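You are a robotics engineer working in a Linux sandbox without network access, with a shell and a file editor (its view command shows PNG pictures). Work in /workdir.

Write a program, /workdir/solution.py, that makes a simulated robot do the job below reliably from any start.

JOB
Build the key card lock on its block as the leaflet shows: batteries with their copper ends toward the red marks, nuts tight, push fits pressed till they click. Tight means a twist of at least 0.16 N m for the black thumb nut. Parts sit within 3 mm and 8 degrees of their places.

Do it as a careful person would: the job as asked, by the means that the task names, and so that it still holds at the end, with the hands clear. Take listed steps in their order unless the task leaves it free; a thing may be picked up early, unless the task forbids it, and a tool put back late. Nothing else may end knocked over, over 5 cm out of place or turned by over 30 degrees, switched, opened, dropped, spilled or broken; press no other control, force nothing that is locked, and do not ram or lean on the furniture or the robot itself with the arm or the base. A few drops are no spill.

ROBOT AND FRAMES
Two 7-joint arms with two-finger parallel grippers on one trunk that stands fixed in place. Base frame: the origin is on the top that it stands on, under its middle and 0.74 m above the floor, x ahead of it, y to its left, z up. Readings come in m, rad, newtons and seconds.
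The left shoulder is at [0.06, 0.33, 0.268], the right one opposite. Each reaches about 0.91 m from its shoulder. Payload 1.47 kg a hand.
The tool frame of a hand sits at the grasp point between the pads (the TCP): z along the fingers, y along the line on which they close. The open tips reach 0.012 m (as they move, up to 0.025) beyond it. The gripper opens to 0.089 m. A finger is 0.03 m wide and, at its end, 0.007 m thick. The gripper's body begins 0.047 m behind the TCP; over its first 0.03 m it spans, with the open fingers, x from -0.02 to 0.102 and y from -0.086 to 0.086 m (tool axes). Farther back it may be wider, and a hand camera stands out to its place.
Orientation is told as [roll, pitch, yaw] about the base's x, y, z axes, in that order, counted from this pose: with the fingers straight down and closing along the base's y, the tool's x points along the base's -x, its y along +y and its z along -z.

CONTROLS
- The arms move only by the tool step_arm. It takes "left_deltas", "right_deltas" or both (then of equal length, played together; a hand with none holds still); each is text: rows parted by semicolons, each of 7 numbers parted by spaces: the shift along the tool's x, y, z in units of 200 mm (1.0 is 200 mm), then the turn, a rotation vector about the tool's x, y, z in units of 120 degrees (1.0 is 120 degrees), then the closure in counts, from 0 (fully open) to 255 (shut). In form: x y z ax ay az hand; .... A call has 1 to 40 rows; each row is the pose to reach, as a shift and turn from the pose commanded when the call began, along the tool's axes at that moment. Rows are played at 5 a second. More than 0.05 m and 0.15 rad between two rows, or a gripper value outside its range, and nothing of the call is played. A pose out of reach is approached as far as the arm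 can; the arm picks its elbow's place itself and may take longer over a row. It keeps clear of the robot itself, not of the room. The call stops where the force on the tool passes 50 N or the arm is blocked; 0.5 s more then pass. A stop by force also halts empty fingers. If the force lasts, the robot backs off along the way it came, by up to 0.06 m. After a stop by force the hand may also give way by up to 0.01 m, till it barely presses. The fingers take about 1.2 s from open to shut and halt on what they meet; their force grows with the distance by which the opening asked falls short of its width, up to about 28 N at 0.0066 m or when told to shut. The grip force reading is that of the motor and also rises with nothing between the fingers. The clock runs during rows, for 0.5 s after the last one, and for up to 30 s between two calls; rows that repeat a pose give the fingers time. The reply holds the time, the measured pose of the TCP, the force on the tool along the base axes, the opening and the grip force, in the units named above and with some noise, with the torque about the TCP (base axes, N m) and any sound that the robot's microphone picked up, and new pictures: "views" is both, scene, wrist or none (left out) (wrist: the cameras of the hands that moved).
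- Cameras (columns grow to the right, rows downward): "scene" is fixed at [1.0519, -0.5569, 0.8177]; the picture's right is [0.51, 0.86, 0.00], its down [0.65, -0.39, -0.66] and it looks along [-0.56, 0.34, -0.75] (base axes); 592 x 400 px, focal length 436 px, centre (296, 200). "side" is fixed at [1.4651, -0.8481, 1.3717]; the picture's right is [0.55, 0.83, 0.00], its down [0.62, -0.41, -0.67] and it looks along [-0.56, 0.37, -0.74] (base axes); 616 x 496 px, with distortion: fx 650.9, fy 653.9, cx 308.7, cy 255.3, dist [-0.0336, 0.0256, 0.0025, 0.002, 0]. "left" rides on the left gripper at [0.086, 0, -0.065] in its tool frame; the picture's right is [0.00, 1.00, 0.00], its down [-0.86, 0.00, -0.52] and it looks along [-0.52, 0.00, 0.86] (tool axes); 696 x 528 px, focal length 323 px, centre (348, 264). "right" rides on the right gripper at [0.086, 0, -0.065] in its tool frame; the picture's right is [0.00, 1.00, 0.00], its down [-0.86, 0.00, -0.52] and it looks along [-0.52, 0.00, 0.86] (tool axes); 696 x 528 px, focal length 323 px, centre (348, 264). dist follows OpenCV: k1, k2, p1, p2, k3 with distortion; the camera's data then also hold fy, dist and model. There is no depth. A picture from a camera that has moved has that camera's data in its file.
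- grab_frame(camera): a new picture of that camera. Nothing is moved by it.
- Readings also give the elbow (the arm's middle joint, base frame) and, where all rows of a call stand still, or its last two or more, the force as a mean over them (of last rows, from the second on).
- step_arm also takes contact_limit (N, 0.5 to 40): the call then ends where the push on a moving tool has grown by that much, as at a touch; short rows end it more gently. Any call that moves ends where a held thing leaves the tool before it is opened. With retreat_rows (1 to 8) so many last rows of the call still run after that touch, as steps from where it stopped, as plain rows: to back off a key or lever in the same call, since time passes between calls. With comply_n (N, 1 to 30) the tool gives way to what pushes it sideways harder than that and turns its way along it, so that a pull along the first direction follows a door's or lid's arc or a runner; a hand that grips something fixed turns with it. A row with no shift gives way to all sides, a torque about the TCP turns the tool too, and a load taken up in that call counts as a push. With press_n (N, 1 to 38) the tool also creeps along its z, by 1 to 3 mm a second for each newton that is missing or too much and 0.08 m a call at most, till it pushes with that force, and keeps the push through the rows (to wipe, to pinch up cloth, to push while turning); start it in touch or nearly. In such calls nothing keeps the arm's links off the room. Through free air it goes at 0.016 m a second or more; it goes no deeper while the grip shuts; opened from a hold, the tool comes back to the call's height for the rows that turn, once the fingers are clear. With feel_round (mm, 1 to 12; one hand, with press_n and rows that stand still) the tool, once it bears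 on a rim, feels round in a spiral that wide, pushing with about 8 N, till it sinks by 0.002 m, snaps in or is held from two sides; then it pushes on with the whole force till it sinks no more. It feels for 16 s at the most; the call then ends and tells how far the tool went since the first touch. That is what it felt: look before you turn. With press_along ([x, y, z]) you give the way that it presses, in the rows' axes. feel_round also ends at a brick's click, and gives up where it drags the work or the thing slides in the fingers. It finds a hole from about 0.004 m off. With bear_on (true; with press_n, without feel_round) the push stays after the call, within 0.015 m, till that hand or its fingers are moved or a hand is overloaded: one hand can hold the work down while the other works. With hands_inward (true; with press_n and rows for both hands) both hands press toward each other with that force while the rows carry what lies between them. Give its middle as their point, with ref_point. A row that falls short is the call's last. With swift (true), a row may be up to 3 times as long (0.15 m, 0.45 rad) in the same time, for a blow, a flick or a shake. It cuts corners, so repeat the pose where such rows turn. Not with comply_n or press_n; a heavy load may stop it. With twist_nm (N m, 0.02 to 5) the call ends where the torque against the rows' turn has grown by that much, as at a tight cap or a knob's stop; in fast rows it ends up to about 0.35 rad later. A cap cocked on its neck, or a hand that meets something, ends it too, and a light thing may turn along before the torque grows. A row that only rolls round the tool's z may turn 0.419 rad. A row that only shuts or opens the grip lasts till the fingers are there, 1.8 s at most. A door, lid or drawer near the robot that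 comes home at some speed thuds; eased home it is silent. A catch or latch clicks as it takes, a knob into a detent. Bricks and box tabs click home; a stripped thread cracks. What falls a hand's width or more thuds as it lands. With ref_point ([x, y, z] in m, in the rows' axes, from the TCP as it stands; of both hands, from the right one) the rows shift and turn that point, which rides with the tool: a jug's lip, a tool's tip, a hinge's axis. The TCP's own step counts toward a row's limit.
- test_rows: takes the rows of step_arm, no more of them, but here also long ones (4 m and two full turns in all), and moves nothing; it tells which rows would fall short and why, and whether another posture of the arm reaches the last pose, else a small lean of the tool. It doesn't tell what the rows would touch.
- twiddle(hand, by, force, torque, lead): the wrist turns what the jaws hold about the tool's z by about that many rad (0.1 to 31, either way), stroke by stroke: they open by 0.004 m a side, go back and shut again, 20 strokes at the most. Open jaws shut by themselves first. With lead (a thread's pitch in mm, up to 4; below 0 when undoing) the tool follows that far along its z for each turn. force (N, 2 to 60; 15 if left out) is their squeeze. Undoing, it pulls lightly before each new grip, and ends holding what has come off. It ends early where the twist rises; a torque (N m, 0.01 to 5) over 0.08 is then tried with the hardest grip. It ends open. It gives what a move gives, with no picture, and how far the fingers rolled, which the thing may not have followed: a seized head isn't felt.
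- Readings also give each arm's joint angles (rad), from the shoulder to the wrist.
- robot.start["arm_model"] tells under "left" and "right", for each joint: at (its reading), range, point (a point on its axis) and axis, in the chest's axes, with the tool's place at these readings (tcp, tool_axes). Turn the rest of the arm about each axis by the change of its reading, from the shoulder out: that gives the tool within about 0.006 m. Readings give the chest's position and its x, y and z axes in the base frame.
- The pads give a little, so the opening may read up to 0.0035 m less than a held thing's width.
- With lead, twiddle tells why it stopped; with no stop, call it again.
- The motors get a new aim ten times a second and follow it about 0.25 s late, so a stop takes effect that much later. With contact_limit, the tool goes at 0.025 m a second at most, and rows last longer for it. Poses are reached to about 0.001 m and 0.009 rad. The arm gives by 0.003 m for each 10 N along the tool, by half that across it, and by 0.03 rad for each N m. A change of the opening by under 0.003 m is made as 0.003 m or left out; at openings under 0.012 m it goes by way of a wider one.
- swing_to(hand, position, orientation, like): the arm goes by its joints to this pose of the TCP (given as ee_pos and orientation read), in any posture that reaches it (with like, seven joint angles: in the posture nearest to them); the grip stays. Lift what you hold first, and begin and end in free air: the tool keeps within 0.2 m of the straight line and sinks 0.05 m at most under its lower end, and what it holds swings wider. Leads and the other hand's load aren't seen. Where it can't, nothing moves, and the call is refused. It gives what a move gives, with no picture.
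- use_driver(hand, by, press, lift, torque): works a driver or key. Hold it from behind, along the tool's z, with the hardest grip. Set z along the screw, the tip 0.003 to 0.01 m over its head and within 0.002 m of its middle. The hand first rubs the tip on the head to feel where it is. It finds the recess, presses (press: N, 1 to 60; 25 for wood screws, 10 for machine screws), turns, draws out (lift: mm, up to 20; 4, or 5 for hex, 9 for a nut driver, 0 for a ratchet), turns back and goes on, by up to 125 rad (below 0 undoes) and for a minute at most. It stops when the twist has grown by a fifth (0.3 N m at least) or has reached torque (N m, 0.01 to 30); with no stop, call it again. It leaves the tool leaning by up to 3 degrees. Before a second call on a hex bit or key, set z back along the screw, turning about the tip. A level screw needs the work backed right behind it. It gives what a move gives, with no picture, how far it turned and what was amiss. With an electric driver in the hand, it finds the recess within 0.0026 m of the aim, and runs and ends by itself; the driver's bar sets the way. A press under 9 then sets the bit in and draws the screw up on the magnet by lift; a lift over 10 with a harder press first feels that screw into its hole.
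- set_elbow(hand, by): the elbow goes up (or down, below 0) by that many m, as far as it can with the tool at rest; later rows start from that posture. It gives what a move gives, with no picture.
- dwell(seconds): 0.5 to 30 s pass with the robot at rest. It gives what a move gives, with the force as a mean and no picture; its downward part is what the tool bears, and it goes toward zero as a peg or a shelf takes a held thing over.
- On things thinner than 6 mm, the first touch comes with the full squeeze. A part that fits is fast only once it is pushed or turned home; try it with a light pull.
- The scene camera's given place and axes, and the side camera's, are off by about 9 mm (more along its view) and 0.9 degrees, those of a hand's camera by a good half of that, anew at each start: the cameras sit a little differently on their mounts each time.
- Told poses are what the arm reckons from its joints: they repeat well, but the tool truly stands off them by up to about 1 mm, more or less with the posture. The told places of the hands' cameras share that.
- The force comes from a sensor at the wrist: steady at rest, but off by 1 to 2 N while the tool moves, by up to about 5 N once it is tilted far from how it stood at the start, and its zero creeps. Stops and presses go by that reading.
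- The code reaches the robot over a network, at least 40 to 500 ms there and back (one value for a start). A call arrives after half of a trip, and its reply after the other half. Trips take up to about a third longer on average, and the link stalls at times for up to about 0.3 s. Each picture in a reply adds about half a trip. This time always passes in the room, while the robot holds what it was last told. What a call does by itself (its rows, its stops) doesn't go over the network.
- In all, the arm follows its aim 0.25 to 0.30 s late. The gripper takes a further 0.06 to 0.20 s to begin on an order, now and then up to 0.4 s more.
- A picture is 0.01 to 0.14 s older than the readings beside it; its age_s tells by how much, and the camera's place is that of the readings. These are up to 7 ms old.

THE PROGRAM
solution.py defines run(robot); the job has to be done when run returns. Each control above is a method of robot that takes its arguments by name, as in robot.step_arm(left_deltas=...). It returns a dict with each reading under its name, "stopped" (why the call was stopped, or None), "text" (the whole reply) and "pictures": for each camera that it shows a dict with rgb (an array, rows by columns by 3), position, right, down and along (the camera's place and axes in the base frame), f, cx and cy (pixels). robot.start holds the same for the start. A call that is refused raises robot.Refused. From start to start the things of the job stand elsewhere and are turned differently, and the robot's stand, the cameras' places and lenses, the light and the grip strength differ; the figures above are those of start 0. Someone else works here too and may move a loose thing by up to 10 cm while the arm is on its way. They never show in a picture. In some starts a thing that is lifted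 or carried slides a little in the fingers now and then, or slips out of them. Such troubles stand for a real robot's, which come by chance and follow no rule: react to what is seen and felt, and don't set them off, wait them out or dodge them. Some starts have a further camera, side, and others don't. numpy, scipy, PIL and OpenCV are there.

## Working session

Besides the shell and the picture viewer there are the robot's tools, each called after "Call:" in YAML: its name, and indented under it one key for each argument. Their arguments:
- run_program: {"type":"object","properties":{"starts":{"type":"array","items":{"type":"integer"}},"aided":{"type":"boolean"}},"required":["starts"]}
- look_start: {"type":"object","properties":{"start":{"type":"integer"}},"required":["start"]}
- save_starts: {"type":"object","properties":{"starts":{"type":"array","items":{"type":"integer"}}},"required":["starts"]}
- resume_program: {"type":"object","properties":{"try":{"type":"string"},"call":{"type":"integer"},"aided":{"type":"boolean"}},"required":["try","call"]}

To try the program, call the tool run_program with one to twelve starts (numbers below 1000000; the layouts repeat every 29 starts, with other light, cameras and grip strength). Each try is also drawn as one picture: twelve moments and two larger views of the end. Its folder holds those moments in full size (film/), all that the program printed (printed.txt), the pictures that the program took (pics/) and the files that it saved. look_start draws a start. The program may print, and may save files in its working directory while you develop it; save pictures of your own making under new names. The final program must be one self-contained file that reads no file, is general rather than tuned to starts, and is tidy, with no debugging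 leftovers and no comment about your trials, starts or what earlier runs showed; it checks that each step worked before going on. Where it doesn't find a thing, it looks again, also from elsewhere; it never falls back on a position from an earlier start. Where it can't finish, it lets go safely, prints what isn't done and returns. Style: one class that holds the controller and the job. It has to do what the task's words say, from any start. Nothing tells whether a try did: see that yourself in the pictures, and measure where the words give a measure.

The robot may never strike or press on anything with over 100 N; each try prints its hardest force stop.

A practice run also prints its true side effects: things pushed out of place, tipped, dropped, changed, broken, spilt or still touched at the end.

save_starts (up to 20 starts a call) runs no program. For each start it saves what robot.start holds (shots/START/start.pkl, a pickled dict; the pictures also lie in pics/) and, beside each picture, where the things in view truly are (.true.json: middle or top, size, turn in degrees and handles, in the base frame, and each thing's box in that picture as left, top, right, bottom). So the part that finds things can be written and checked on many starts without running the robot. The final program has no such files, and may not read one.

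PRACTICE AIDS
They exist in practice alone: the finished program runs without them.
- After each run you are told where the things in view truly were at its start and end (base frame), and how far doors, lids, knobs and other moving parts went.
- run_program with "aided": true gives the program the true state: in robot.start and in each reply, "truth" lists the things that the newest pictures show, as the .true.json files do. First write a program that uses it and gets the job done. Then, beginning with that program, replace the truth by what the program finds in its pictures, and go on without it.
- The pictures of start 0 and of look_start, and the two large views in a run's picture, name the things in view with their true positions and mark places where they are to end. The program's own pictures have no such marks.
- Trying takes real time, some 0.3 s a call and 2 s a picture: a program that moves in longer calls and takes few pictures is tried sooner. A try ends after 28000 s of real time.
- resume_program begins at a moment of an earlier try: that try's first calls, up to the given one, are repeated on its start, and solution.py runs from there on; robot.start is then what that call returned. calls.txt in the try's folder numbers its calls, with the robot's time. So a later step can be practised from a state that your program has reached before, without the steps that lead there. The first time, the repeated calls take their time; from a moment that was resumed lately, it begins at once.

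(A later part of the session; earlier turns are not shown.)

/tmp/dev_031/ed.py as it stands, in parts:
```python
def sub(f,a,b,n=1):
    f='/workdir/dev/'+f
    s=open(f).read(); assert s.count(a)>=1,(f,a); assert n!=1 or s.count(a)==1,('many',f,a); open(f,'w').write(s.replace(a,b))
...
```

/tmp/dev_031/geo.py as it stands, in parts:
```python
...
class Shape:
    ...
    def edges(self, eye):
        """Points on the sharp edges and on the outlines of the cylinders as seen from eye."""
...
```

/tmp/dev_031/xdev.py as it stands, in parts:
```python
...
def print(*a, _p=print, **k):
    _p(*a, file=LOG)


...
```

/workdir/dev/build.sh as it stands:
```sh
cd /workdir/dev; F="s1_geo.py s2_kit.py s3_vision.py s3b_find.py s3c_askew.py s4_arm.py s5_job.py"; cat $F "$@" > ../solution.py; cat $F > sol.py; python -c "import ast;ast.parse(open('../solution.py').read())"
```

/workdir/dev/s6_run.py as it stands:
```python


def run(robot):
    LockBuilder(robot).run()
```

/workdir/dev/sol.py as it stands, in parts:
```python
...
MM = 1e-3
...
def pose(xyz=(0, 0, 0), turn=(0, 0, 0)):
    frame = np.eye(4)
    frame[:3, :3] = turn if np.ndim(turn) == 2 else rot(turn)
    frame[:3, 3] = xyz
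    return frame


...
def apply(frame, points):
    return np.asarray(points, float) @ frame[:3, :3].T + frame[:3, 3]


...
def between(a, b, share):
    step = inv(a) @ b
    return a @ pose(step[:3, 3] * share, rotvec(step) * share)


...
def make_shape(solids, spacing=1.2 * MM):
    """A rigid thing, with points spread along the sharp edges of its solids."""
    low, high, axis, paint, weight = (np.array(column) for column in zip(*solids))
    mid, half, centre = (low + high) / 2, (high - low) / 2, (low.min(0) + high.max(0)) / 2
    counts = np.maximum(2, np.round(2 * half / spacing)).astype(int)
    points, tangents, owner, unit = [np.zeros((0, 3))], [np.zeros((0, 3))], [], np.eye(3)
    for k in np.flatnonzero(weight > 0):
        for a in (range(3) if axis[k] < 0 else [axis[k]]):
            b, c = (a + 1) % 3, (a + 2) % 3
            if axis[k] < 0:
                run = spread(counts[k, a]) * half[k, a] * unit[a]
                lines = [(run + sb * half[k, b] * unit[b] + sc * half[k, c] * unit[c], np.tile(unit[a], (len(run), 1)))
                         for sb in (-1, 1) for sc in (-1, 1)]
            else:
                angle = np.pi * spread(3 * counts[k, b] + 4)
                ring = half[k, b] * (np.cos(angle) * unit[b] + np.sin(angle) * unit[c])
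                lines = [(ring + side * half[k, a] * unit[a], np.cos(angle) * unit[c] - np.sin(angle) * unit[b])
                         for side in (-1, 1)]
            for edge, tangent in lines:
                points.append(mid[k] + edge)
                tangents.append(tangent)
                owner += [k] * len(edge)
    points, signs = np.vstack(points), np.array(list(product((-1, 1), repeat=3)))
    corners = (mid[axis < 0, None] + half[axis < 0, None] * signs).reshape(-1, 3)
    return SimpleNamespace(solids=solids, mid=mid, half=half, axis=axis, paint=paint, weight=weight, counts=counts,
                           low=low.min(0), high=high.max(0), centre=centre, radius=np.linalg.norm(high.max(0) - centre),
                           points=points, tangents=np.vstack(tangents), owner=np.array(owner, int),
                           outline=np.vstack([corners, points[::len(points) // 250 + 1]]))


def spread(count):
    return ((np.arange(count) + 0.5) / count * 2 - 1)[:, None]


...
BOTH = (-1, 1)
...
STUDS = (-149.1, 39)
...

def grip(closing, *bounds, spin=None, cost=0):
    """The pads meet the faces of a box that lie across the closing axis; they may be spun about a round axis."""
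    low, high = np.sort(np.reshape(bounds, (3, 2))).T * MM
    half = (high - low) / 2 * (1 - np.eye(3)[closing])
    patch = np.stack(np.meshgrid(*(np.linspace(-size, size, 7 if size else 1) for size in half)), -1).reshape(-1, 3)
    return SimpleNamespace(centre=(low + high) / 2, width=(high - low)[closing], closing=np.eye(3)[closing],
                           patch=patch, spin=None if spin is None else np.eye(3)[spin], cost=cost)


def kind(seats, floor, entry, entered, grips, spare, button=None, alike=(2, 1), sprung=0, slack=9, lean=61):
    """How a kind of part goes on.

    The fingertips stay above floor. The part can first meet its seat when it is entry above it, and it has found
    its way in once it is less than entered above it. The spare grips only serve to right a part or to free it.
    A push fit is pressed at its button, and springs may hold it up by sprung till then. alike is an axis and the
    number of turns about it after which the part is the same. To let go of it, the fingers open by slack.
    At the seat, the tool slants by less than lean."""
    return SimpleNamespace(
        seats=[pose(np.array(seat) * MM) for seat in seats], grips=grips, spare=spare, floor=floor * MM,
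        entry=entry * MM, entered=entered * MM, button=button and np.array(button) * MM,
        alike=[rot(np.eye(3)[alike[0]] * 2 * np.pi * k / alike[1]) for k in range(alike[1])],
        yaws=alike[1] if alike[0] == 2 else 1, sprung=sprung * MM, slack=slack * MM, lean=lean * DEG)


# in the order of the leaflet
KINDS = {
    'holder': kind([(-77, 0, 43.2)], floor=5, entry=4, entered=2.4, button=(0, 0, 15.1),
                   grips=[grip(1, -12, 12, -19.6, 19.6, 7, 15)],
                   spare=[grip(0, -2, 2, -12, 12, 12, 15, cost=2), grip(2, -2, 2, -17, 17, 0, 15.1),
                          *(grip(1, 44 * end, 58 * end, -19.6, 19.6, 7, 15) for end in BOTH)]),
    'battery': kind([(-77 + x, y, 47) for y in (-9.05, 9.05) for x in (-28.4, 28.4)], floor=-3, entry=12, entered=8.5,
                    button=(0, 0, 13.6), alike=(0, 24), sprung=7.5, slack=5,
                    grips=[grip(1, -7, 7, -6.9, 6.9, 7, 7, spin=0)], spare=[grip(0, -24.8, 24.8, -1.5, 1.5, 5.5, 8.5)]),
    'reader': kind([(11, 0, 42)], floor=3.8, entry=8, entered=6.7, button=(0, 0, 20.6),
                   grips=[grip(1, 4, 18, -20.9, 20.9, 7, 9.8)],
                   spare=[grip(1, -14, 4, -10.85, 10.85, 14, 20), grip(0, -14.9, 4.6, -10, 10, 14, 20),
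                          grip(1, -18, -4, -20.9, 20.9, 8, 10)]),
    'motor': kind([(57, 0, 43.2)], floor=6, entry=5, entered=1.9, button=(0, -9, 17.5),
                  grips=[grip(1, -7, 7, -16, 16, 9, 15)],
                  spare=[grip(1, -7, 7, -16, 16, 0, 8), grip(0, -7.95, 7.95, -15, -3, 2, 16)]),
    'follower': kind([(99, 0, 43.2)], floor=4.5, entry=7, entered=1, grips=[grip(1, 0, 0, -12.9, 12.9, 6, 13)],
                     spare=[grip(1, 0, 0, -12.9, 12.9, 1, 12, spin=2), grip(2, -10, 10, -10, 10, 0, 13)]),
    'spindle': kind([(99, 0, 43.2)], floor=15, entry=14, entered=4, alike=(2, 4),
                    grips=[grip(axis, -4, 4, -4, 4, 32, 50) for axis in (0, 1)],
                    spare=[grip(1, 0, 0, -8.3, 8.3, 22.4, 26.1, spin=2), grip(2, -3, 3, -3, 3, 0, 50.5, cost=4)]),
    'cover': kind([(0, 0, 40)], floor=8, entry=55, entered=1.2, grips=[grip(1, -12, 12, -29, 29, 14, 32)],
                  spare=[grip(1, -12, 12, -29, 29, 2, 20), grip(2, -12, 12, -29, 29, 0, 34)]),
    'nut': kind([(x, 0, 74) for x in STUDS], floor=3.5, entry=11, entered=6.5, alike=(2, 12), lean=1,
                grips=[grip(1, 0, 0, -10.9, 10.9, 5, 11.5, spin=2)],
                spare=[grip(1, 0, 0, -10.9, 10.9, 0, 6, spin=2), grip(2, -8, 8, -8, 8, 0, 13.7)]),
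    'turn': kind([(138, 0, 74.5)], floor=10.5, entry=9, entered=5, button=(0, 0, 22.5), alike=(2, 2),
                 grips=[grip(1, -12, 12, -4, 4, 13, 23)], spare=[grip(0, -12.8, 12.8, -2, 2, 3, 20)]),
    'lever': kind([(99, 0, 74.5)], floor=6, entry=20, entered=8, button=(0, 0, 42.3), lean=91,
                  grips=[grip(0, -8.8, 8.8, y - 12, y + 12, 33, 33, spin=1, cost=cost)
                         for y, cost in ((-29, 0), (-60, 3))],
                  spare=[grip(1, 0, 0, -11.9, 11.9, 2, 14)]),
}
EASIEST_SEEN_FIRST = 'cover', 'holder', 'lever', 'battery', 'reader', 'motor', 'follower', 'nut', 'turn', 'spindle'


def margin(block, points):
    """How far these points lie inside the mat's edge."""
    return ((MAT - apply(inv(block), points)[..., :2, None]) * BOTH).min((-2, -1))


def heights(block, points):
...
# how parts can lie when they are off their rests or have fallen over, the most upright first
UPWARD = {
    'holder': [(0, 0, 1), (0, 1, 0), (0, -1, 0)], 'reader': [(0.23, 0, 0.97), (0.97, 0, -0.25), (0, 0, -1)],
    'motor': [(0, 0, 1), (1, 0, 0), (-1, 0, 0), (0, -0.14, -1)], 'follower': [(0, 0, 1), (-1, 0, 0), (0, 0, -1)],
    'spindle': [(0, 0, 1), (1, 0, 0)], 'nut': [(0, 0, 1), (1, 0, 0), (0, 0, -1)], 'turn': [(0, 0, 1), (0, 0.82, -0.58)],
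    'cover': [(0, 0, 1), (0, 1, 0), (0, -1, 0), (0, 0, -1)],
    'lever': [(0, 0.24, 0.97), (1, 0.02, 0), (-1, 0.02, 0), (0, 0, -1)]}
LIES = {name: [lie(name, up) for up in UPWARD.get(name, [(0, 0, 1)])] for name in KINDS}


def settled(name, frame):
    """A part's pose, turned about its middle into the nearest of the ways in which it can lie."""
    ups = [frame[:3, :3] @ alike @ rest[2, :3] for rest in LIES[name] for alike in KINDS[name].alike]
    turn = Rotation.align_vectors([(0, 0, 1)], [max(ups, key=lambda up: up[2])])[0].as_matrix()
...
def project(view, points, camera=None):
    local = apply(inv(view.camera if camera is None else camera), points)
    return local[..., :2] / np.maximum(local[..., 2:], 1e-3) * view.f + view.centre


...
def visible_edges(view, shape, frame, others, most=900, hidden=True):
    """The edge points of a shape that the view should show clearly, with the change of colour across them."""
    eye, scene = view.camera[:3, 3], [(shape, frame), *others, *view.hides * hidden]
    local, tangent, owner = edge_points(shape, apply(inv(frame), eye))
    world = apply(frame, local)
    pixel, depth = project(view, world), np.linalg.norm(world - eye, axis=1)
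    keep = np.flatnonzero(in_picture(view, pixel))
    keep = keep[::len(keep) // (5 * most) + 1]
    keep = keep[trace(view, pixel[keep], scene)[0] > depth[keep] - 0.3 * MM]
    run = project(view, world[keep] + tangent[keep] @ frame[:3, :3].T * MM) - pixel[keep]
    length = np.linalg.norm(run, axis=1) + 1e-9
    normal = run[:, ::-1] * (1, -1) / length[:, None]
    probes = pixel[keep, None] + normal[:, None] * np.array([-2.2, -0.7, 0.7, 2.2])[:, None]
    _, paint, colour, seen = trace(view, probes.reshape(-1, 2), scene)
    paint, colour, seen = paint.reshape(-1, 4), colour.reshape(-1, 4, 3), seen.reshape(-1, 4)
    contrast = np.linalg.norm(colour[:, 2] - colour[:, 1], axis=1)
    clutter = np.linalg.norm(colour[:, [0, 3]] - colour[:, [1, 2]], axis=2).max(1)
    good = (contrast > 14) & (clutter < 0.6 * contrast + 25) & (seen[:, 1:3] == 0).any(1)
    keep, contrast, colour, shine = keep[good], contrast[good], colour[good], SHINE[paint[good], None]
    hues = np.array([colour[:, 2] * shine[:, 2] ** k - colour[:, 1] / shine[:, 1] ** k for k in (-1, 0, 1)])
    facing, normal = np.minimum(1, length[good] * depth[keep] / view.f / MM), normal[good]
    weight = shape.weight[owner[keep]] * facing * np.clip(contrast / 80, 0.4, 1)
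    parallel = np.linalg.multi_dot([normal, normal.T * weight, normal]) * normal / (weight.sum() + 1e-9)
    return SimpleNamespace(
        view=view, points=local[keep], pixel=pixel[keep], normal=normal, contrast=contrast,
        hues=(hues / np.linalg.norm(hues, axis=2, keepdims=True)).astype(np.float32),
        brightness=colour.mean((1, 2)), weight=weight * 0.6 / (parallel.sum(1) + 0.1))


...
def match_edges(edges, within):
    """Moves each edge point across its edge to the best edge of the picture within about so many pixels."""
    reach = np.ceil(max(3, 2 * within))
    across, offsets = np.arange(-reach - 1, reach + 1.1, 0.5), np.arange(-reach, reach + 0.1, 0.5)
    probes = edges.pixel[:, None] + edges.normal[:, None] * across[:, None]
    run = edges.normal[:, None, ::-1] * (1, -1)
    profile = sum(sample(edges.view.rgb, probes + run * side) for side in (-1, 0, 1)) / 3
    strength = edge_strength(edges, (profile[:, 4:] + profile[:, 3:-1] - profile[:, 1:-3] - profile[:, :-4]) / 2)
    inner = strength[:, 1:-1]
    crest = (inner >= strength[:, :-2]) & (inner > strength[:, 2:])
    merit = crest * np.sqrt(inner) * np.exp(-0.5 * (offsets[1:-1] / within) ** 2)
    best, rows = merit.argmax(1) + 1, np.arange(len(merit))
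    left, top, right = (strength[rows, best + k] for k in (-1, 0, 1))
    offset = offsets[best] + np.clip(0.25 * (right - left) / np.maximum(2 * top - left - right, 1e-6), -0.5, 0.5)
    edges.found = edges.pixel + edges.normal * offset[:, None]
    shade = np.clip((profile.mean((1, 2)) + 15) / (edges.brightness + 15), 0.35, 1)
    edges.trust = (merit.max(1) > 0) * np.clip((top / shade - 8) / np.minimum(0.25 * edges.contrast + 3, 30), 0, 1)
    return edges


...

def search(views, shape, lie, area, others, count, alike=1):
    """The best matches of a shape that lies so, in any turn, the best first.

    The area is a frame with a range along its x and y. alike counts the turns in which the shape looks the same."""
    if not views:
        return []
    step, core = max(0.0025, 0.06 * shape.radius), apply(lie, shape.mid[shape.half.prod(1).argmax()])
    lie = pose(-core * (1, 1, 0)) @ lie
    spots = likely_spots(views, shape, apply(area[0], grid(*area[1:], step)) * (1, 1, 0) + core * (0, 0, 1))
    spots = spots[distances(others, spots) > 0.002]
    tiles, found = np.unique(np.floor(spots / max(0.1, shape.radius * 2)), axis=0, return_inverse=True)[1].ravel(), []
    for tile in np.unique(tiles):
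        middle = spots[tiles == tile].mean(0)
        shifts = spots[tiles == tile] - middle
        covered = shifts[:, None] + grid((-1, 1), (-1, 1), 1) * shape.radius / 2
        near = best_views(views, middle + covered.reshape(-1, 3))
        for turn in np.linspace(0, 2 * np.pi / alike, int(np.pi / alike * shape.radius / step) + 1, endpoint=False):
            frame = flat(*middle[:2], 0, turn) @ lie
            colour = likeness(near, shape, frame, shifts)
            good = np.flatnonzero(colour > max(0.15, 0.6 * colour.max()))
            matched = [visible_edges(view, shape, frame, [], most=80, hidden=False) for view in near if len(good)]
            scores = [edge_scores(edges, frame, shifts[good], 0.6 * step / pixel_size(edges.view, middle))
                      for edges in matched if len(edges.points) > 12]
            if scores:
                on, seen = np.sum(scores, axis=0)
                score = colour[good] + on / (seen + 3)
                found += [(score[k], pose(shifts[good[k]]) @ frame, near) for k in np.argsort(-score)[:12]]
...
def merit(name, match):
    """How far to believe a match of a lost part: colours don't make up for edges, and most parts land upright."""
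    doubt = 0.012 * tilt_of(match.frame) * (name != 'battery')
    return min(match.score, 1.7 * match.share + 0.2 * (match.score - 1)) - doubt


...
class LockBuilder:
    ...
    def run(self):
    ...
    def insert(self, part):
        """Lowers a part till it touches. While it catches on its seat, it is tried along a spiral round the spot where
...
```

```bash
cd /workdir/dev && cat > /tmp/tidy3.py <<'EOF'
import sys; sys.path.insert(0,'/workdir/dev')
from ed import *
sub('s1_geo.py', """                run = spread(counts[k, a]) * half[k, a] * unit[a]
                lines = [(run + sb * half[k, b] * unit[b] + sc * half[k, c] * unit[c], np.tile(unit[a], (len(run), 1)))""",
"""                row = spread(counts[k, a]) * half[k, a] * unit[a]
                lines = [(row + sb * half[k, b] * unit[b] + sc * half[k, c] * unit[c], np.tile(unit[a], (len(row), 1)))""")
sub('s3_vision.py', """    run = project(view, world[keep] + tangent[keep] @ frame[:3, :3].T * MM) - pixel[keep]
    length = np.linalg.norm(run, axis=1) + 1e-9
    normal = run[:, ::-1]""", """    along = project(view, world[keep] + tangent[keep] @ frame[:3, :3].T * MM) - pixel[keep]
    length = np.linalg.norm(along, axis=1) + 1e-9
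    normal = along[:, ::-1]""")
sub('s3_vision.py', "    run = edges.normal[:, None, ::-1] * (1, -1)", "    along = edges.normal[:, None, ::-1] * (1, -1)")
sub('s3_vision.py', "probes + run * side", "probes + along * side")
sub('s3_vision.py', """    merit = crest * np.sqrt(inner) * np.exp(-0.5 * (offsets[1:-1] / within) ** 2)
    best, rows = merit.argmax(1) + 1, np.arange(len(merit))""", """    worth = crest * np.sqrt(inner) * np.exp(-0.5 * (offsets[1:-1] / within) ** 2)
    best, rows = worth.argmax(1) + 1, np.arange(len(worth))""")
sub('s3_vision.py', "(merit.max(1) > 0)", "(worth.max(1) > 0)")
sub('s3b_find.py', "def search(views, shape, lie, area,", "def search(views, shape, lying, area,")
sub('s3b_find.py', "apply(lie, shape.mid[", "apply(lying, shape.mid[")
sub('s3b_find.py', "    lie = pose(-core * (1, 1, 0)) @ lie\n", "    lying = pose(-core * (1, 1, 0)) @ lying\n")
sub('s3b_find.py', "turn) @ lie\n", "turn) @ lying\n")
sub('s2_kit.py', "def grip(closing", "def make_grip(closing")
sub('s2_kit.py', "def kind(seats", "def make_kind(seats")
between('s2_kit.py', "KINDS = {", "EASIEST_SEEN_FIRST", """KINDS = {
    'holder': make_kind(
        [(-77, 0, 43.2)], floor=5, entry=4, entered=2.4, button=(0, 0, 15.1),
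        grips=[make_grip(1, -12, 12, -19.6, 19.6, 7, 15)],
        spare=[make_grip(0, -2, 2, -12, 12, 12, 15, cost=2), make_grip(2, -2, 2, -17, 17, 0, 15.1),
               *(make_grip(1, 44 * end, 58 * end, -19.6, 19.6, 7, 15) for end in BOTH)]),
    'battery': make_kind(
        [(-77 + x, y, 47) for y in (-9.05, 9.05) for x in (-28.4, 28.4)], floor=-3, entry=12, entered=8.5,
        button=(0, 0, 13.6), alike=(0, 24), sprung=7.5, slack=5,
        grips=[make_grip(1, -7, 7, -6.9, 6.9, 7, 7, spin=0)],
        spare=[make_grip(0, -24.8, 24.8, -1.5, 1.5, 5.5, 8.5)]),
    'reader': make_kind(
        [(11, 0, 42)], floor=3.8, entry=8, entered=6.7, button=(0, 0, 20.6),
        grips=[make_grip(1, 4, 18, -20.9, 20.9, 7, 9.8)],
        spare=[make_grip(1, -14, 4, -10.85, 10.85, 14, 20), make_grip(0, -14.9, 4.6, -10, 10, 14, 20),
               make_grip(1, -18, -4, -20.9, 20.9, 8, 10)]),
    'motor': make_kind(
        [(57, 0, 43.2)], floor=6, entry=5, entered=1.9, button=(0, -9, 17.5),
        grips=[make_grip(1, -7, 7, -16, 16, 9, 15)],
        spare=[make_grip(1, -7, 7, -16, 16, 0, 8), make_grip(0, -7.95, 7.95, -15, -3, 2, 16)]),
    'follower': make_kind(
        [(99, 0, 43.2)], floor=4.5, entry=7, entered=1,
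        grips=[make_grip(1, 0, 0, -12.9, 12.9, 6, 13)],
        spare=[make_grip(1, 0, 0, -12.9, 12.9, 1, 12, spin=2), make_grip(2, -10, 10, -10, 10, 0, 13)]),
    'spindle': make_kind(
        [(99, 0, 43.2)], floor=15, entry=14, entered=4, alike=(2, 4),
        grips=[make_grip(axis, -4, 4, -4, 4, 32, 50) for axis in (0, 1)],
        spare=[make_grip(1, 0, 0, -8.3, 8.3, 22.4, 26.1, spin=2), make_grip(2, -3, 3, -3, 3, 0, 50.5, cost=4)]),
    'cover': make_kind(
        [(0, 0, 40)], floor=8, entry=55, entered=1.2,
        grips=[make_grip(1, -12, 12, -29, 29, 14, 32)],
        spare=[make_grip(1, -12, 12, -29, 29, 2, 20), make_grip(2, -12, 12, -29, 29, 0, 34)]),
    'nut': make_kind(
        [(x, 0, 74) for x in STUDS], floor=3.5, entry=11, entered=6.5, alike=(2, 12), lean=1,
        grips=[make_grip(1, 0, 0, -10.9, 10.9, 5, 11.5, spin=2)],
        spare=[make_grip(1, 0, 0, -10.9, 10.9, 0, 6, spin=2), make_grip(2, -8, 8, -8, 8, 0, 13.7)]),
    'turn': make_kind(
        [(138, 0, 74.5)], floor=10.5, entry=9, entered=5, button=(0, 0, 22.5), alike=(2, 2),
        grips=[make_grip(1, -12, 12, -4, 4, 13, 23)],
        spare=[make_grip(0, -12.8, 12.8, -2, 2, 3, 20)]),
    'lever': make_kind(
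        [(99, 0, 74.5)], floor=6, entry=20, entered=8, button=(0, 0, 42.3), lean=91,
        grips=[make_grip(0, -8.8, 8.8, -41, -17, 33, 33, spin=1),
               make_grip(0, -8.8, 8.8, -72, -48, 33, 33, spin=1, cost=3)],
        spare=[make_grip(1, 0, 0, -11.9, 11.9, 2, 14)]),
}
""")
between('s2_kit.py', "UPWARD = {", "LIES =", """UPWARD = {
    'holder': [(0, 0, 1), (0, 1, 0), (0, -1, 0)],
    'reader': [(0.23, 0, 0.97), (0.97, 0, -0.25), (0, 0, -1)],
    'motor': [(0, 0, 1), (1, 0, 0), (-1, 0, 0), (0, -0.14, -1)],
    'follower': [(0, 0, 1), (-1, 0, 0), (0, 0, -1)],
    'spindle': [(0, 0, 1), (1, 0, 0)],
    'cover': [(0, 0, 1), (0, 1, 0), (0, -1, 0), (0, 0, -1)],
    'nut': [(0, 0, 1), (1, 0, 0), (0, 0, -1)],
    'turn': [(0, 0, 1), (0, 0.82, -0.58)],
    'lever': [(0, 0.24, 0.97), (1, 0.02, 0), (-1, 0.02, 0), (0, 0, -1)],
}
""")
EOF
python3 /tmp/tidy3.py && sh build.sh s6_run.py && cd .. && awk 'length>120' solution.py; python3 - <<'EOF'
import importlib.util, numpy as np
from types import SimpleNamespace
def load(p):
    sp=importlib.util.spec_from_file_location('m',p); m=importlib.util.module_from_spec(sp); sp.loader.exec_module(m); return m
a=load('/workdir/solution.py'); b=load('/tmp/dev_031/sol.py')
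def eq(x,y):
    if isinstance(x,SimpleNamespace): return eq(vars(x),vars(y))
    if isinstance(x,dict): return set(x)==set(y) and all(eq(x[k],y[k]) for k in x)
    if isinstance(x,(list,tuple)): return len(x)==len(y) and all(eq(p,q) for p,q in zip(x,y))
    if x is None: return y is None
    return np.allclose(x,y)
print(eq(a.KINDS,b.KINDS), list(a.KINDS)==list(b.KINDS), eq(a.SHAPES,b.SHAPES), eq(a.LIES,b.LIES), eq(a.BLOCK,b.BLOCK))
EOF
cat dev/ta.sh; (time timeout 500 sh dev/ta.sh motor) 2>&1 | tail -15
```

```text
True True True True True
cd /workdir; sh dev/build.sh; export OMP_NUM_THREADS=1 OPENBLAS_NUM_THREADS=1; python3 dev/t_askew.py 0 2 "$@" > /tmp/a0.txt 2>&1 & python3 dev/t_askew.py 1 2 "$@" > /tmp/a1.txt 2>&1; wait; sort -n /tmp/a0.txt /tmp/a1.txt > /tmp/a.txt; grep OK /tmp/a.txt | sed 's/OK //; s/0\././g' | tr '\n' ';'; echo; grep -v OK /tmp/a.txt
5 moto t0 1.38>1.04;7 moto t0 1.39>.99;73 moto t0 1.25>.98;85 moto t0 1.44>.91;115 moto t90 1.15>.72;119 moto t0 1.34>.92;

real	2m15.274s
user	2m15.764s
sys	0m0.477s
```

```bash
cd /workdir && cat > dev/build.sh <<'EOF'
cd /workdir/dev; F="s1_geo.py s2_kit.py s3_vision.py s3b_find.py s3c_askew.py s4_arm.py s5_job.py"; [ $# = 0 ] && set s6_run.py; cat $F "$@" > ../solution.py; cat $F > sol.py; python -c "import ast;ast.parse(open('../solution.py').read())"
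EOF
sh dev/build.sh; tail -5 solution.py; cp solution.py /tmp/solution_032.py; python3 -c "print([(s,s%29) for s in range(200,235)])"
```

```text
        return part


def run(robot):
    LockBuilder(robot).run()
[(200, 26), (201, 27), (202, 28), (203, 0), (204, 1), (205, 2), (206, 3), (207, 4), (208, 5), (209, 6), (210, 7), (211, 8), (212, 9), (213, 10), (214, 11), (215, 12), (216, 13), (217, 14), (218, 15), (219, 16), (220, 17), (221, 18), (222, 19), (223, 20), (224, 21), (225, 22), (226, 23), (227, 24), (228, 25), (229, 26), (230, 27), (231, 28), (232, 0), (233, 1), (234, 2)]
```

Call:
run_program:
  starts: [200,201,202,204,207,212,216,220,223,225]

```text
start 200: the program ran to its end; ended at 1547 s after 738 calls; force stops 0; side effects: none; picture: runs/032_start200/film.png
truly, at the start (base frame, m): lock test block middle [0.614, -0.24, 0.051], turned -7.0 degrees; brass follower middle [0.849, -0.295, 0.015], turned -27.0 degrees; square spindle middle [0.844, -0.382, 0.033], turned -7.0 degrees; lock cover middle [0.601, -0.356, 0.025], turned -7.0 degrees; battery holder middle [0.313, -0.361, 0.016], turned -3.0 degrees; lock battery middle [0.283, -0.23, 0.015], turned -7.0 degrees; lock battery middle [0.367, -0.24, 0.015], turned 173.0 degrees; lock battery middle [0.277, -0.285, 0.015], turned 173.0 degrees; lock battery middle [0.361, -0.295, 0.015], turned -7.0 degrees; card reader module middle [0.453, -0.423, 0.019], turned -7.0 degrees; clutch motor middle [0.532, -0.432, 0.017], turned 63.0 degrees; black thumb nut middle [0.616, -0.441, 0.015], turned -7.0 degrees; black thumb nut middle [0.678, -0.448, 0.015], turned -7.0 degrees; lever handle middle [0.922, -0.359, 0.029], turned -7.0 degrees; privacy turn middle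 [0.745, -0.456, 0.02], turned 23.0 degrees; door lock leaflet middle [0.666, 0.009, 0.133], turned -8.0 degrees
truly, at the end (base frame, m): lock test block middle [0.614, -0.24, 0.051], turned -7.0 degrees; brass follower middle [0.707, -0.251, 0.058], turned -7.0 degrees; square spindle middle [0.713, -0.252, 0.076], turned -7.0 degrees; lock cover middle [0.615, -0.241, 0.065], turned -7.0 degrees; battery holder middle [0.538, -0.232, 0.059], turned -7.0 degrees; lock battery middle [0.511, -0.219, 0.062], turned -7.0 degrees; lock battery middle [0.509, -0.237, 0.062], turned -7.0 degrees; lock battery middle [0.567, -0.226, 0.062], turned -7.0 degrees; lock battery middle [0.565, -0.244, 0.062], turned -7.0 degrees; card reader module middle [0.625, -0.241, 0.061], turned -7.0 degrees; clutch motor middle [0.671, -0.247, 0.06], turned -7.0 degrees; black thumb nut middle [0.466, -0.223, 0.089], turned -25.0 degrees; black thumb nut middle [0.653, -0.245, 0.089], turned -7.0 degrees; lever handle middle [0.965, -0.298, 0.019], turned 85.0 degrees; privacy turn middle [0.751, -0.256, 0.094], turned -7.0 degrees
Looking again, since the lever is not where it was.
Looking again, since the lever cannot be gripped where it seems to lie.
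Looking again, since the lever cannot be gripped where it seems to lie.
Looking again, since the lever cannot be gripped where it seems to lie.
Looking again, since the lever cannot be gripped where it seems to lie.
Looking again, since the lever cannot be gripped where it seems to lie.
Looking again, since the lever cannot be gripped where it seems to lie.
Looking again, since the lever cannot be gripped where it seems to lie.
Looking again, since the lever cannot be gripped where it seems to lie.
Looking again, since the lever cannot be gripped where it seems to lie.
Giving up, since the lever would not go on. Not done: lever

start 201: the program ran to its end; ended at 2321 s after 1608 calls; force stops 0; side effects: none; picture: runs/032_start201/film.png
truly, at the start (base frame, m): lock test block middle [0.586, -0.146, 0.051], turned 5.0 degrees; brass follower middle [0.828, -0.153, 0.015], turned -15.0 degrees; square spindle middle [0.84, -0.239, 0.033], turned 5.0 degrees; lock cover middle [0.596, -0.262, 0.025], turned 5.0 degrees; battery holder middle [0.316, -0.325, 0.016], turned 9.0 degrees; lock battery middle [0.26, -0.202, 0.015], turned 5.0 degrees; lock battery middle [0.345, -0.195, 0.015], turned -175.0 degrees; lock battery middle [0.265, -0.257, 0.015], turned -175.0 degrees; lock battery middle [0.35, -0.25, 0.015], turned 5.0 degrees; card reader module middle [0.465, -0.357, 0.019], turned 5.0 degrees; clutch motor middle [0.544, -0.35, 0.017], turned 75.0 degrees; black thumb nut middle [0.629, -0.343, 0.015], turned 5.0 degrees; black thumb nut middle [0.69, -0.337, 0.015], turned 5.0 degrees; lever handle middle [0.912, -0.202, 0.029], turned 5.0 degrees; privacy turn middle [0.758, -0.332, 0.02], turned 35.0 degrees; door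 lock leaflet middle [0.508, 0.119, 0.133], turned 21.0 degrees
truly, at the end (base frame, m): lock test block middle [0.589, -0.145, 0.051], turned 5.0 degrees; brass follower middle [0.682, -0.137, 0.058], turned 9.0 degrees; square spindle middle [0.688, -0.136, 0.076], turned 9.0 degrees; lock cover middle [0.589, -0.146, 0.065], turned 5.0 degrees; battery holder middle [0.512, -0.152, 0.059], turned 5.0 degrees; lock battery middle [0.483, -0.146, 0.062], turned 5.0 degrees; lock battery middle [0.485, -0.163, 0.062], turned 6.0 degrees; lock battery middle [0.539, -0.141, 0.062], turned 4.0 degrees; lock battery middle [0.541, -0.159, 0.062], turned 5.0 degrees; card reader module middle [0.6, -0.144, 0.061], turned 5.0 degrees; clutch motor middle [0.645, -0.14, 0.06], turned 5.0 degrees; black thumb nut middle [0.44, -0.158, 0.089], turned -9.0 degrees; black thumb nut middle [0.659, -0.226, 0.015], turned 80.0 degrees; lever handle middle [0.913, -0.202, 0.029], turned 5.0 degrees; privacy turn middle [0.759, -0.331, 0.02], turned 35.0 degrees
Looking again, since the nut slipped out.
Looking again, since the nut keeps catching on its seat.
Looking again, since the nut keeps catching on its seat.
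Looking again, since the nut keeps catching on its seat.
Looking again, since the nut keeps catching on its seat.
Looking again, since the nut keeps catching on its seat.
Looking again, since the nut keeps catching on its seat.
Looking again, since the nut keeps catching on its seat.
Looking again, since the nut keeps catching on its seat.
Looking again, since the nut keeps catching on its seat.
Giving up, since the nut would not go on. Not done: nut, turn, lever

start 202: the program ran to its end; ended at 1154 s after 480 calls; force stops 0; side effects: none; picture: runs/032_start202/film.png
truly, at the start (base frame, m): lock test block middle [0.533, -0.165, 0.051], turned 0.0 degrees; brass follower middle [0.773, -0.194, 0.015], turned -20.0 degrees; square spindle middle [0.778, -0.281, 0.033], turned 0.0 degrees; lock cover middle [0.533, -0.282, 0.025], turned 0.0 degrees; battery holder middle [0.247, -0.318, 0.016], turned 4.0 degrees; lock battery middle [0.203, -0.191, 0.015], turned 0.0 degrees; lock battery middle [0.288, -0.192, 0.015], turned 180.0 degrees; lock battery middle [0.203, -0.246, 0.015], turned 180.0 degrees; lock battery middle [0.288, -0.247, 0.015], turned 0.0 degrees; card reader module middle [0.393, -0.364, 0.019], turned 0.0 degrees; clutch motor middle [0.472, -0.365, 0.017], turned 70.0 degrees; black thumb nut middle [0.557, -0.365, 0.015], turned 0.0 degrees; black thumb nut middle [0.619, -0.365, 0.015], turned 0.0 degrees; lever handle middle [0.853, -0.251, 0.029], turned 0.0 degrees; privacy turn middle [0.687, -0.366, 0.02], turned 30.0 degrees; door lock leaflet middle [0.646, 0.056, 0.133], turned 0.0 degrees
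truly, at the end (base frame, m): lock test block middle [0.534, -0.165, 0.051], turned 0.0 degrees; brass follower middle [0.627, -0.165, 0.058], turned 1.0 degrees; square spindle middle [0.633, -0.167, 0.077], turned 1.0 degrees; lock cover middle [0.534, -0.165, 0.065], turned -1.0 degrees; battery holder middle [0.457, -0.164, 0.059], turned 0.0 degrees; lock battery middle [0.428, -0.155, 0.062], turned 0.0 degrees; lock battery middle [0.428, -0.173, 0.062], turned 0.0 degrees; lock battery middle [0.485, -0.155, 0.062], turned 0.0 degrees; lock battery middle [0.485, -0.173, 0.062], turned 0.0 degrees; card reader module middle [0.545, -0.165, 0.061], turned -1.0 degrees; clutch motor middle [0.591, -0.165, 0.06], turned 0.0 degrees; black thumb nut middle [0.385, -0.164, 0.089], turned 1.0 degrees; black thumb nut middle [0.573, -0.165, 0.089], turned 9.0 degrees; lever handle middle [0.633, -0.219, 0.099], turned 1.0 degrees; privacy turn middle [0.672, -0.166, 0.094], turned 0.0 degrees
Looking again, since the reader is not where it was.

start 204: the program ran to its end; ended at 1024 s after 416 calls; force stops 0; side effects: none; picture: runs/032_start204/film.png
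truly, at the start (base frame, m): lock test block middle [0.526, -0.096, 0.051], turned 9.0 degrees; brass follower middle [0.767, -0.085, 0.015], turned -11.0 degrees; square spindle middle [0.786, -0.17, 0.033], turned 9.0 degrees; lock cover middle [0.545, -0.211, 0.025], turned 9.0 degrees; battery holder middle [0.27, -0.295, 0.016], turned 13.0 degrees; lock battery middle [0.205, -0.178, 0.015], turned 9.0 degrees; lock battery middle [0.288, -0.164, 0.015], turned -171.0 degrees; lock battery middle [0.213, -0.232, 0.015], turned -171.0 degrees; lock battery middle [0.297, -0.218, 0.015], turned 9.0 degrees; card reader module middle [0.421, -0.316, 0.019], turned 9.0 degrees; clutch motor middle [0.499, -0.303, 0.017], turned 79.0 degrees; black thumb nut middle [0.583, -0.289, 0.015], turned 9.0 degrees; black thumb nut middle [0.644, -0.279, 0.015], turned 9.0 degrees; lever handle middle [0.855, -0.127, 0.029], turned 9.0 degrees; privacy turn middle [0.711, -0.268, 0.02], turned 39.0 degrees; door lock leaflet middle [0.503, 0.139, 0.133], turned 6.0 degrees
truly, at the end (base frame, m): lock test block middle [0.526, -0.096, 0.051], turned 9.0 degrees; brass follower middle [0.618, -0.081, 0.058], turned 10.0 degrees; square spindle middle [0.623, -0.081, 0.077], turned 10.0 degrees; lock cover middle [0.526, -0.096, 0.065], turned 9.0 degrees; battery holder middle [0.45, -0.109, 0.059], turned 9.0 degrees; lock battery middle [0.42, -0.105, 0.062], turned 9.0 degrees; lock battery middle [0.423, -0.122, 0.062], turned 10.0 degrees; lock battery middle [0.476, -0.095, 0.062], turned 10.0 degrees; lock battery middle [0.479, -0.113, 0.062], turned 9.0 degrees; card reader module middle [0.536, -0.095, 0.061], turned 10.0 degrees; clutch motor middle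 [0.582, -0.087, 0.06], turned 9.0 degrees; black thumb nut middle [0.379, -0.121, 0.089], turned 8.0 degrees; black thumb nut middle [0.564, -0.09, 0.089], turned -17.0 degrees; lever handle middle [0.632, -0.131, 0.1], turned 10.0 degrees; privacy turn middle [0.662, -0.074, 0.094], turned 9.0 degrees

start 207: the program ran to its end; ended at 1533 s after 856 calls; force stops 0; side effects: none; picture: runs/032_start207/film.png
truly, at the start (base frame, m): lock test block middle [0.559, -0.105, 0.051], turned 7.0 degrees; brass follower middle [0.8, -0.106, 0.015], turned -13.0 degrees; square spindle middle [0.815, -0.191, 0.033], turned 7.0 degrees; lock cover middle [0.572, -0.221, 0.025], turned 7.0 degrees; battery holder middle [0.294, -0.292, 0.016], turned 11.0 degrees; lock battery middle [0.234, -0.171, 0.015], turned 7.0 degrees; lock battery middle [0.319, -0.161, 0.015], turned -173.0 degrees; lock battery middle [0.24, -0.226, 0.015], turned -173.0 degrees; lock battery middle [0.325, -0.216, 0.015], turned 7.0 degrees; card reader module middle [0.444, -0.32, 0.019], turned 7.0 degrees; clutch motor middle [0.522, -0.311, 0.017], turned 77.0 degrees; black thumb nut middle [0.607, -0.301, 0.015], turned 7.0 degrees; black thumb nut middle [0.668, -0.294, 0.015], turned 7.0 degrees; lever handle middle [0.886, -0.152, 0.029], turned 7.0 degrees; privacy turn middle [0.736, -0.286, 0.02], turned 37.0 degrees; door lock leaflet middle [0.584, 0.161, 0.133], turned 0.0 degrees
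truly, at the end (base frame, m): lock test block middle [0.539, -0.076, 0.051], turned 8.0 degrees; brass follower middle [0.631, -0.063, 0.058], turned 8.0 degrees; square spindle middle [0.637, -0.062, 0.076], turned 8.0 degrees; lock cover middle [0.539, -0.076, 0.065], turned 8.0 degrees; battery holder middle [0.462, -0.086, 0.059], turned 9.0 degrees; lock battery middle [0.433, -0.082, 0.062], turned 8.0 degrees; lock battery middle [0.436, -0.099, 0.062], turned 9.0 degrees; lock battery middle [0.489, -0.073, 0.062], turned 8.0 degrees; lock battery middle [0.492, -0.091, 0.062], turned 8.0 degrees; card reader module middle [0.549, -0.074, 0.061], turned 8.0 degrees; clutch motor middle [0.595, -0.068, 0.06], turned 8.0 degrees; black thumb nut middle [0.527, -0.251, 0.019], turned -44.0 degrees; black thumb nut middle [0.391, -0.096, 0.089], turned -9.0 degrees; lever handle middle [0.886, -0.152, 0.029], turned 7.0 degrees; privacy turn middle [0.736, -0.286, 0.02], turned 37.0 degrees
Looking again, since the nut is not where it was.
Looking again, since the nut had to be set down for a better grip.
Looking again, since the nut had to be set down for a better grip.
Looking again, since the nut had to be set down for a better grip.
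Looking again, since the nut has something in the way of the fingers.
Looking again, since the nut has something in the way of the fingers.
Looking again, since the nut had to be set down for a better grip.
Looking again, since the nut had to be set down for a better grip.
Looking again, since the nut had to be set down for a better grip.
Looking again, since the nut had to be set down for a better grip.
Looking again, since the nut has something in the way of the fingers.
Giving up, since the nut would not go on. Not done: nut, turn, lever

start 212: the program ran to its end; ended at 983 s after 441 calls; force stops 0; side effects: none; picture: runs/032_start212/film.png
truly, at the start (base frame, m): lock test block middle [0.528, 0.159, 0.051], turned 81.0 degrees; brass follower middle [0.594, 0.391, 0.015], turned 61.0 degrees; square spindle middle [0.681, 0.382, 0.033], turned 81.0 degrees; lock cover middle [0.643, 0.14, 0.025], turned 81.0 degrees; battery holder middle [0.635, -0.147, 0.016], turned 85.0 degrees; lock battery middle [0.503, -0.171, 0.015], turned 81.0 degrees; lock battery middle [0.516, -0.087, 0.015], turned -99.0 degrees; lock battery middle [0.557, -0.18, 0.015], turned -99.0 degrees; lock battery middle [0.571, -0.096, 0.015], turned 81.0 degrees; card reader module middle [0.703, -0.01, 0.019], turned 81.0 degrees; clutch motor middle [0.716, 0.068, 0.017], turned 151.0 degrees; black thumb nut middle [0.729, 0.152, 0.015], turned 81.0 degrees; black thumb nut middle [0.739, 0.213, 0.015], turned 81.0 degrees; lever handle middle [0.662, 0.461, 0.029], turned 81.0 degrees; privacy turn middle [0.75, 0.28, 0.02], turned 111.0 degrees; door lock leaflet middle [0.29, 0.328, 0.133], turned 88.0 degrees
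truly, at the end (base frame, m): lock test block middle [0.528, 0.159, 0.051], turned 81.0 degrees; brass follower middle [0.542, 0.251, 0.058], turned 80.0 degrees; square spindle middle [0.545, 0.257, 0.077], turned 80.0 degrees; lock cover middle [0.528, 0.16, 0.065], turned 81.0 degrees; battery holder middle [0.515, 0.083, 0.059], turned 81.0 degrees; lock battery middle [0.502, 0.057, 0.062], turned 80.0 degrees; lock battery middle [0.519, 0.054, 0.062], turned 80.0 degrees; lock battery middle [0.511, 0.113, 0.062], turned 80.0 degrees; lock battery middle [0.529, 0.11, 0.062], turned 80.0 degrees; card reader module middle [0.529, 0.17, 0.061], turned 80.0 degrees; clutch motor middle [0.537, 0.215, 0.06], turned 81.0 degrees; black thumb nut middle [0.503, 0.012, 0.089], turned 69.0 degrees; black thumb nut middle [0.534, 0.198, 0.089], turned 84.0 degrees; lever handle middle [0.595, 0.248, 0.101], turned 80.0 degrees; privacy turn middle [0.55, 0.295, 0.094], turned 80.0 degrees

start 216: the program ran to its end; ended at 1125 s after 428 calls; force stops 0; side effects: none; picture: runs/032_start216/film.png
truly, at the start (base frame, m): lock test block middle [0.552, -0.199, 0.051], turned 1.0 degrees; brass follower middle [0.792, -0.225, 0.015], turned -19.0 degrees; square spindle middle [0.798, -0.312, 0.033], turned 1.0 degrees; lock cover middle [0.553, -0.316, 0.025], turned 1.0 degrees; battery holder middle [0.269, -0.358, 0.016], turned 5.0 degrees; lock battery middle [0.222, -0.231, 0.015], turned 1.0 degrees; lock battery middle [0.307, -0.23, 0.015], turned -179.0 degrees; lock battery middle [0.223, -0.286, 0.015], turned -179.0 degrees; lock battery middle [0.308, -0.285, 0.015], turned 1.0 degrees; card reader module middle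 [0.415, -0.401, 0.019], turned 1.0 degrees; clutch motor middle [0.494, -0.4, 0.017], turned 71.0 degrees; black thumb nut middle [0.579, -0.399, 0.015], turned 1.0 degrees; black thumb nut middle [0.641, -0.398, 0.015], turned 1.0 degrees; lever handle middle [0.873, -0.28, 0.029], turned 1.0 degrees; privacy turn middle [0.709, -0.398, 0.02], turned 31.0 degrees; door lock leaflet middle [0.608, 0.074, 0.133], turned 4.0 degrees
truly, at the end (base frame, m): lock test block middle [0.552, -0.2, 0.051], turned 1.0 degrees; brass follower middle [0.646, -0.198, 0.058], turned 1.0 degrees; square spindle middle [0.651, -0.2, 0.077], turned 1.0 degrees; lock cover middle [0.553, -0.2, 0.065], turned 1.0 degrees; battery holder middle [0.475, -0.201, 0.059], turned 1.0 degrees; lock battery middle [0.447, -0.192, 0.062], turned 1.0 degrees; lock battery middle [0.447, -0.21, 0.062], turned 0.0 degrees; lock battery middle [0.503, -0.191, 0.062], turned 1.0 degrees; lock battery middle [0.504, -0.209, 0.062], turned 1.0 degrees; card reader module middle [0.563, -0.199, 0.061], turned 1.0 degrees; clutch motor middle [0.609, -0.199, 0.06], turned 0.0 degrees; black thumb nut middle [0.403, -0.202, 0.089], turned -5.0 degrees; black thumb nut middle [0.591, -0.199, 0.089], turned -24.0 degrees; lever handle middle [0.652, -0.252, 0.099], turned 1.0 degrees; privacy turn middle [0.69, -0.198, 0.094], turned 1.0 degrees

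start 220: the program ran to its end; ended at 976 s after 435 calls; force stops 0; side effects: none; picture: runs/032_start220/film.png
truly, at the start (base frame, m): lock test block middle [0.544, -0.107, 0.051], turned 4.0 degrees; brass follower middle [0.786, -0.118, 0.015], turned -16.0 degrees; square spindle middle [0.797, -0.204, 0.033], turned 4.0 degrees; lock cover middle [0.553, -0.223, 0.025], turned 4.0 degrees; battery holder middle [0.271, -0.282, 0.016], turned 8.0 degrees; lock battery middle [0.217, -0.158, 0.015], turned 4.0 degrees; lock battery middle [0.302, -0.152, 0.015], turned -176.0 degrees; lock battery middle [0.221, -0.213, 0.015], turned -176.0 degrees; lock battery middle [0.306, -0.207, 0.015], turned 4.0 degrees; card reader module middle [0.42, -0.316, 0.019], turned 4.0 degrees; clutch motor middle [0.499, -0.31, 0.017], turned 74.0 degrees; black thumb nut middle [0.583, -0.304, 0.015], turned 4.0 degrees; black thumb nut middle [0.645, -0.3, 0.015], turned 4.0 degrees; lever handle middle [0.869, -0.168, 0.029], turned 4.0 degrees; privacy turn middle [0.713, -0.295, 0.02], turned 34.0 degrees; door lock leaflet middle [0.581, 0.142, 0.133], turned 12.0 degrees
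truly, at the end (base frame, m): lock test block middle [0.545, -0.107, 0.051], turned 4.0 degrees; brass follower middle [0.638, -0.1, 0.058], turned 3.0 degrees; square spindle middle [0.643, -0.101, 0.077], turned 3.0 degrees; lock cover middle [0.545, -0.107, 0.065], turned 4.0 degrees; battery holder middle [0.468, -0.113, 0.059], turned 4.0 degrees; lock battery middle [0.439, -0.105, 0.062], turned 4.0 degrees; lock battery middle [0.44, -0.123, 0.062], turned 4.0 degrees; lock battery middle [0.496, -0.102, 0.062], turned 4.0 degrees; lock battery middle [0.497, -0.12, 0.062], turned 4.0 degrees; card reader module middle [0.556, -0.106, 0.061], turned 4.0 degrees; clutch motor middle [0.601, -0.103, 0.06], turned 4.0 degrees; black thumb nut middle [0.396, -0.118, 0.089], turned -7.0 degrees; black thumb nut middle [0.584, -0.104, 0.089], turned 6.0 degrees; lever handle middle [0.646, -0.152, 0.1], turned 3.0 degrees; privacy turn middle [0.682, -0.097, 0.094], turned 4.0 degrees

start 223: the program ran to its end; ended at 2033 s after 985 calls; force stops 0; side effects: none; picture: runs/032_start223/film.png
truly, at the start (base frame, m): lock test block middle [0.486, -0.204, 0.051], turned 96.0 degrees; brass follower middle [0.49, 0.037, 0.015], turned 76.0 degrees; square spindle middle [0.576, 0.051, 0.033], turned 96.0 degrees; lock cover middle [0.602, -0.192, 0.025], turned 96.0 degrees; battery holder middle [0.669, -0.472, 0.016], turned 100.0 degrees; lock battery middle [0.547, -0.529, 0.015], turned 96.0 degrees; lock battery middle [0.539, -0.445, 0.015], turned -84.0 degrees; lock battery middle [0.602, -0.524, 0.015], turned -84.0 degrees; lock battery middle [0.593, -0.439, 0.015], turned 96.0 degrees; card reader module middle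 [0.699, -0.322, 0.019], turned 96.0 degrees; clutch motor middle [0.691, -0.244, 0.017], turned 166.0 degrees; black thumb nut middle [0.683, -0.159, 0.015], turned 96.0 degrees; black thumb nut middle [0.676, -0.097, 0.015], turned 96.0 degrees; lever handle middle [0.537, 0.123, 0.029], turned 96.0 degrees; privacy turn middle [0.669, -0.03, 0.02], turned 126.0 degrees; door lock leaflet middle [0.218, -0.26, 0.133], turned 97.0 degrees
truly, at the end (base frame, m): lock test block middle [0.454, -0.258, 0.051], turned 105.0 degrees; brass follower middle [0.43, -0.167, 0.058], turned 103.0 degrees; square spindle middle [0.429, -0.162, 0.076], turned 101.0 degrees; lock cover middle [0.454, -0.257, 0.065], turned 105.0 degrees; battery holder middle [0.474, -0.332, 0.059], turned 105.0 degrees; lock battery middle [0.472, -0.362, 0.062], turned 105.0 degrees; lock battery middle [0.49, -0.357, 0.062], turned 105.0 degrees; lock battery middle [0.458, -0.307, 0.062], turned 105.0 degrees; lock battery middle [0.475, -0.303, 0.062], turned 105.0 degrees; card reader module middle [0.451, -0.247, 0.062], turned 104.0 degrees; clutch motor middle [0.44, -0.203, 0.06], turned 105.0 degrees; black thumb nut middle [0.507, -0.163, 0.015], turned 107.0 degrees; black thumb nut middle [0.492, -0.402, 0.089], turned 97.0 degrees; lever handle middle [0.539, 0.122, 0.029], turned 96.0 degrees; privacy turn middle [0.67, -0.031, 0.02], turned 126.0 degrees
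Looking again, since the nut slipped out.
Looking again, since the nut had to be set down for a better grip.
Looking again, since the nut had to be set down for a better grip.
Looking again, since the nut has something in the way of the fingers.
Looking again, since the nut had to be slid clear.
Looking again, since the nut had to be set down for a better grip.
Looking again, since the nut had to be set down for a better grip.
Looking again, since the nut did not come fast.
Looking again, since the nut has something in the way of the fingers.
Looking again, since the nut had to be slid clear.
Looking again, since the nut has something in the way of the fingers.
Giving up, since the nut would not go on. Not done: nut, turn, lever

start 225: the program ran to its end; ended at 1132 s after 535 calls; force stops 0; side effects: none; picture: runs/032_start225/film.png
truly, at the start (base frame, m): lock test block middle [0.474, 0.083, 0.051], turned 164.0 degrees; brass follower middle [0.251, 0.175, 0.015], turned 144.0 degrees; square spindle middle [0.269, 0.26, 0.033], turned 164.0 degrees; lock cover middle [0.506, 0.195, 0.025], turned 164.0 degrees; battery holder middle [0.79, 0.155, 0.016], turned 168.0 degrees; lock battery middle [0.799, 0.02, 0.015], turned 164.0 degrees; lock battery middle [0.717, 0.043, 0.015], turned -16.0 degrees; lock battery middle [0.814, 0.073, 0.015], turned -16.0 degrees; lock battery middle [0.732, 0.096, 0.015], turned 164.0 degrees; card reader module middle [0.662, 0.238, 0.019], turned 164.0 degrees; clutch motor middle [0.586, 0.259, 0.017], turned -126.0 degrees; black thumb nut middle [0.504, 0.282, 0.015], turned 164.0 degrees; black thumb nut middle [0.444, 0.299, 0.015], turned 164.0 degrees; lever handle middle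 [0.189, 0.251, 0.029], turned 164.0 degrees; privacy turn middle [0.379, 0.317, 0.02], turned -166.0 degrees; door lock leaflet middle [0.354, -0.122, 0.133], turned 166.0 degrees
truly, at the end (base frame, m): lock test block middle [0.474, 0.083, 0.051], turned 164.0 degrees; brass follower middle [0.384, 0.108, 0.058], turned 165.0 degrees; square spindle middle [0.379, 0.11, 0.077], turned 165.0 degrees; lock cover middle [0.473, 0.082, 0.065], turned 164.0 degrees; battery holder middle [0.548, 0.062, 0.059], turned 164.0 degrees; lock battery middle [0.572, 0.045, 0.062], turned 165.0 degrees; lock battery middle [0.577, 0.062, 0.062], turned 164.0 degrees; lock battery middle [0.518, 0.061, 0.062], turned 164.0 degrees; lock battery middle [0.523, 0.078, 0.062], turned 164.0 degrees; card reader module middle [0.463, 0.085, 0.061], turned 164.0 degrees; clutch motor middle [0.419, 0.098, 0.06], turned 164.0 degrees; black thumb nut middle [0.617, 0.042, 0.089], turned 157.0 degrees; black thumb nut middle [0.436, 0.093, 0.089], turned 165.0 degrees; lever handle middle [0.392, 0.16, 0.1], turned 165.0 degrees; privacy turn middle [0.341, 0.12, 0.094], turned 165.0 degrees
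Looking again, since the battery is not where it was.
```

```bash
cd /workdir; ls runs/032_start201; ls runs/032_start201/pics | wc -l; ls runs/032_start201/pics | head -5; head -5 runs/032_start201/calls.txt; grep -n -i "left the tool\|twiddle" runs/032_start201/calls.txt | head -20; cat runs/032_start201/pics/$(ls runs/032_start201/pics | grep json | sed -n 20p)
```

```text
calls.txt
film
film.png
pics
printed.txt
solution.py
418
000_left.json
000_left.png
000_right.json
000_right.png
000_scene.json
1 1.5 s step_arm
2 5.3 s swing_to
3 6.5 s step_arm
4 10.0 s swing_to
5 10.1 s grab_frame
320:320 545.8 s twiddle
323:323 596.5 s twiddle
326:326 639.0 s twiddle
329:329 677.3 s twiddle
{"position": [0.5957, -0.1462, 0.1612], "right": [0.0823, -0.9966, -0.0017], "down": [-0.8551, -0.0715, 0.5133], "along": [-0.5118, -0.0407, -0.8582], "f": 323.3, "cx": 348.0, "cy": 264.0, "age_s": 0.033}
```

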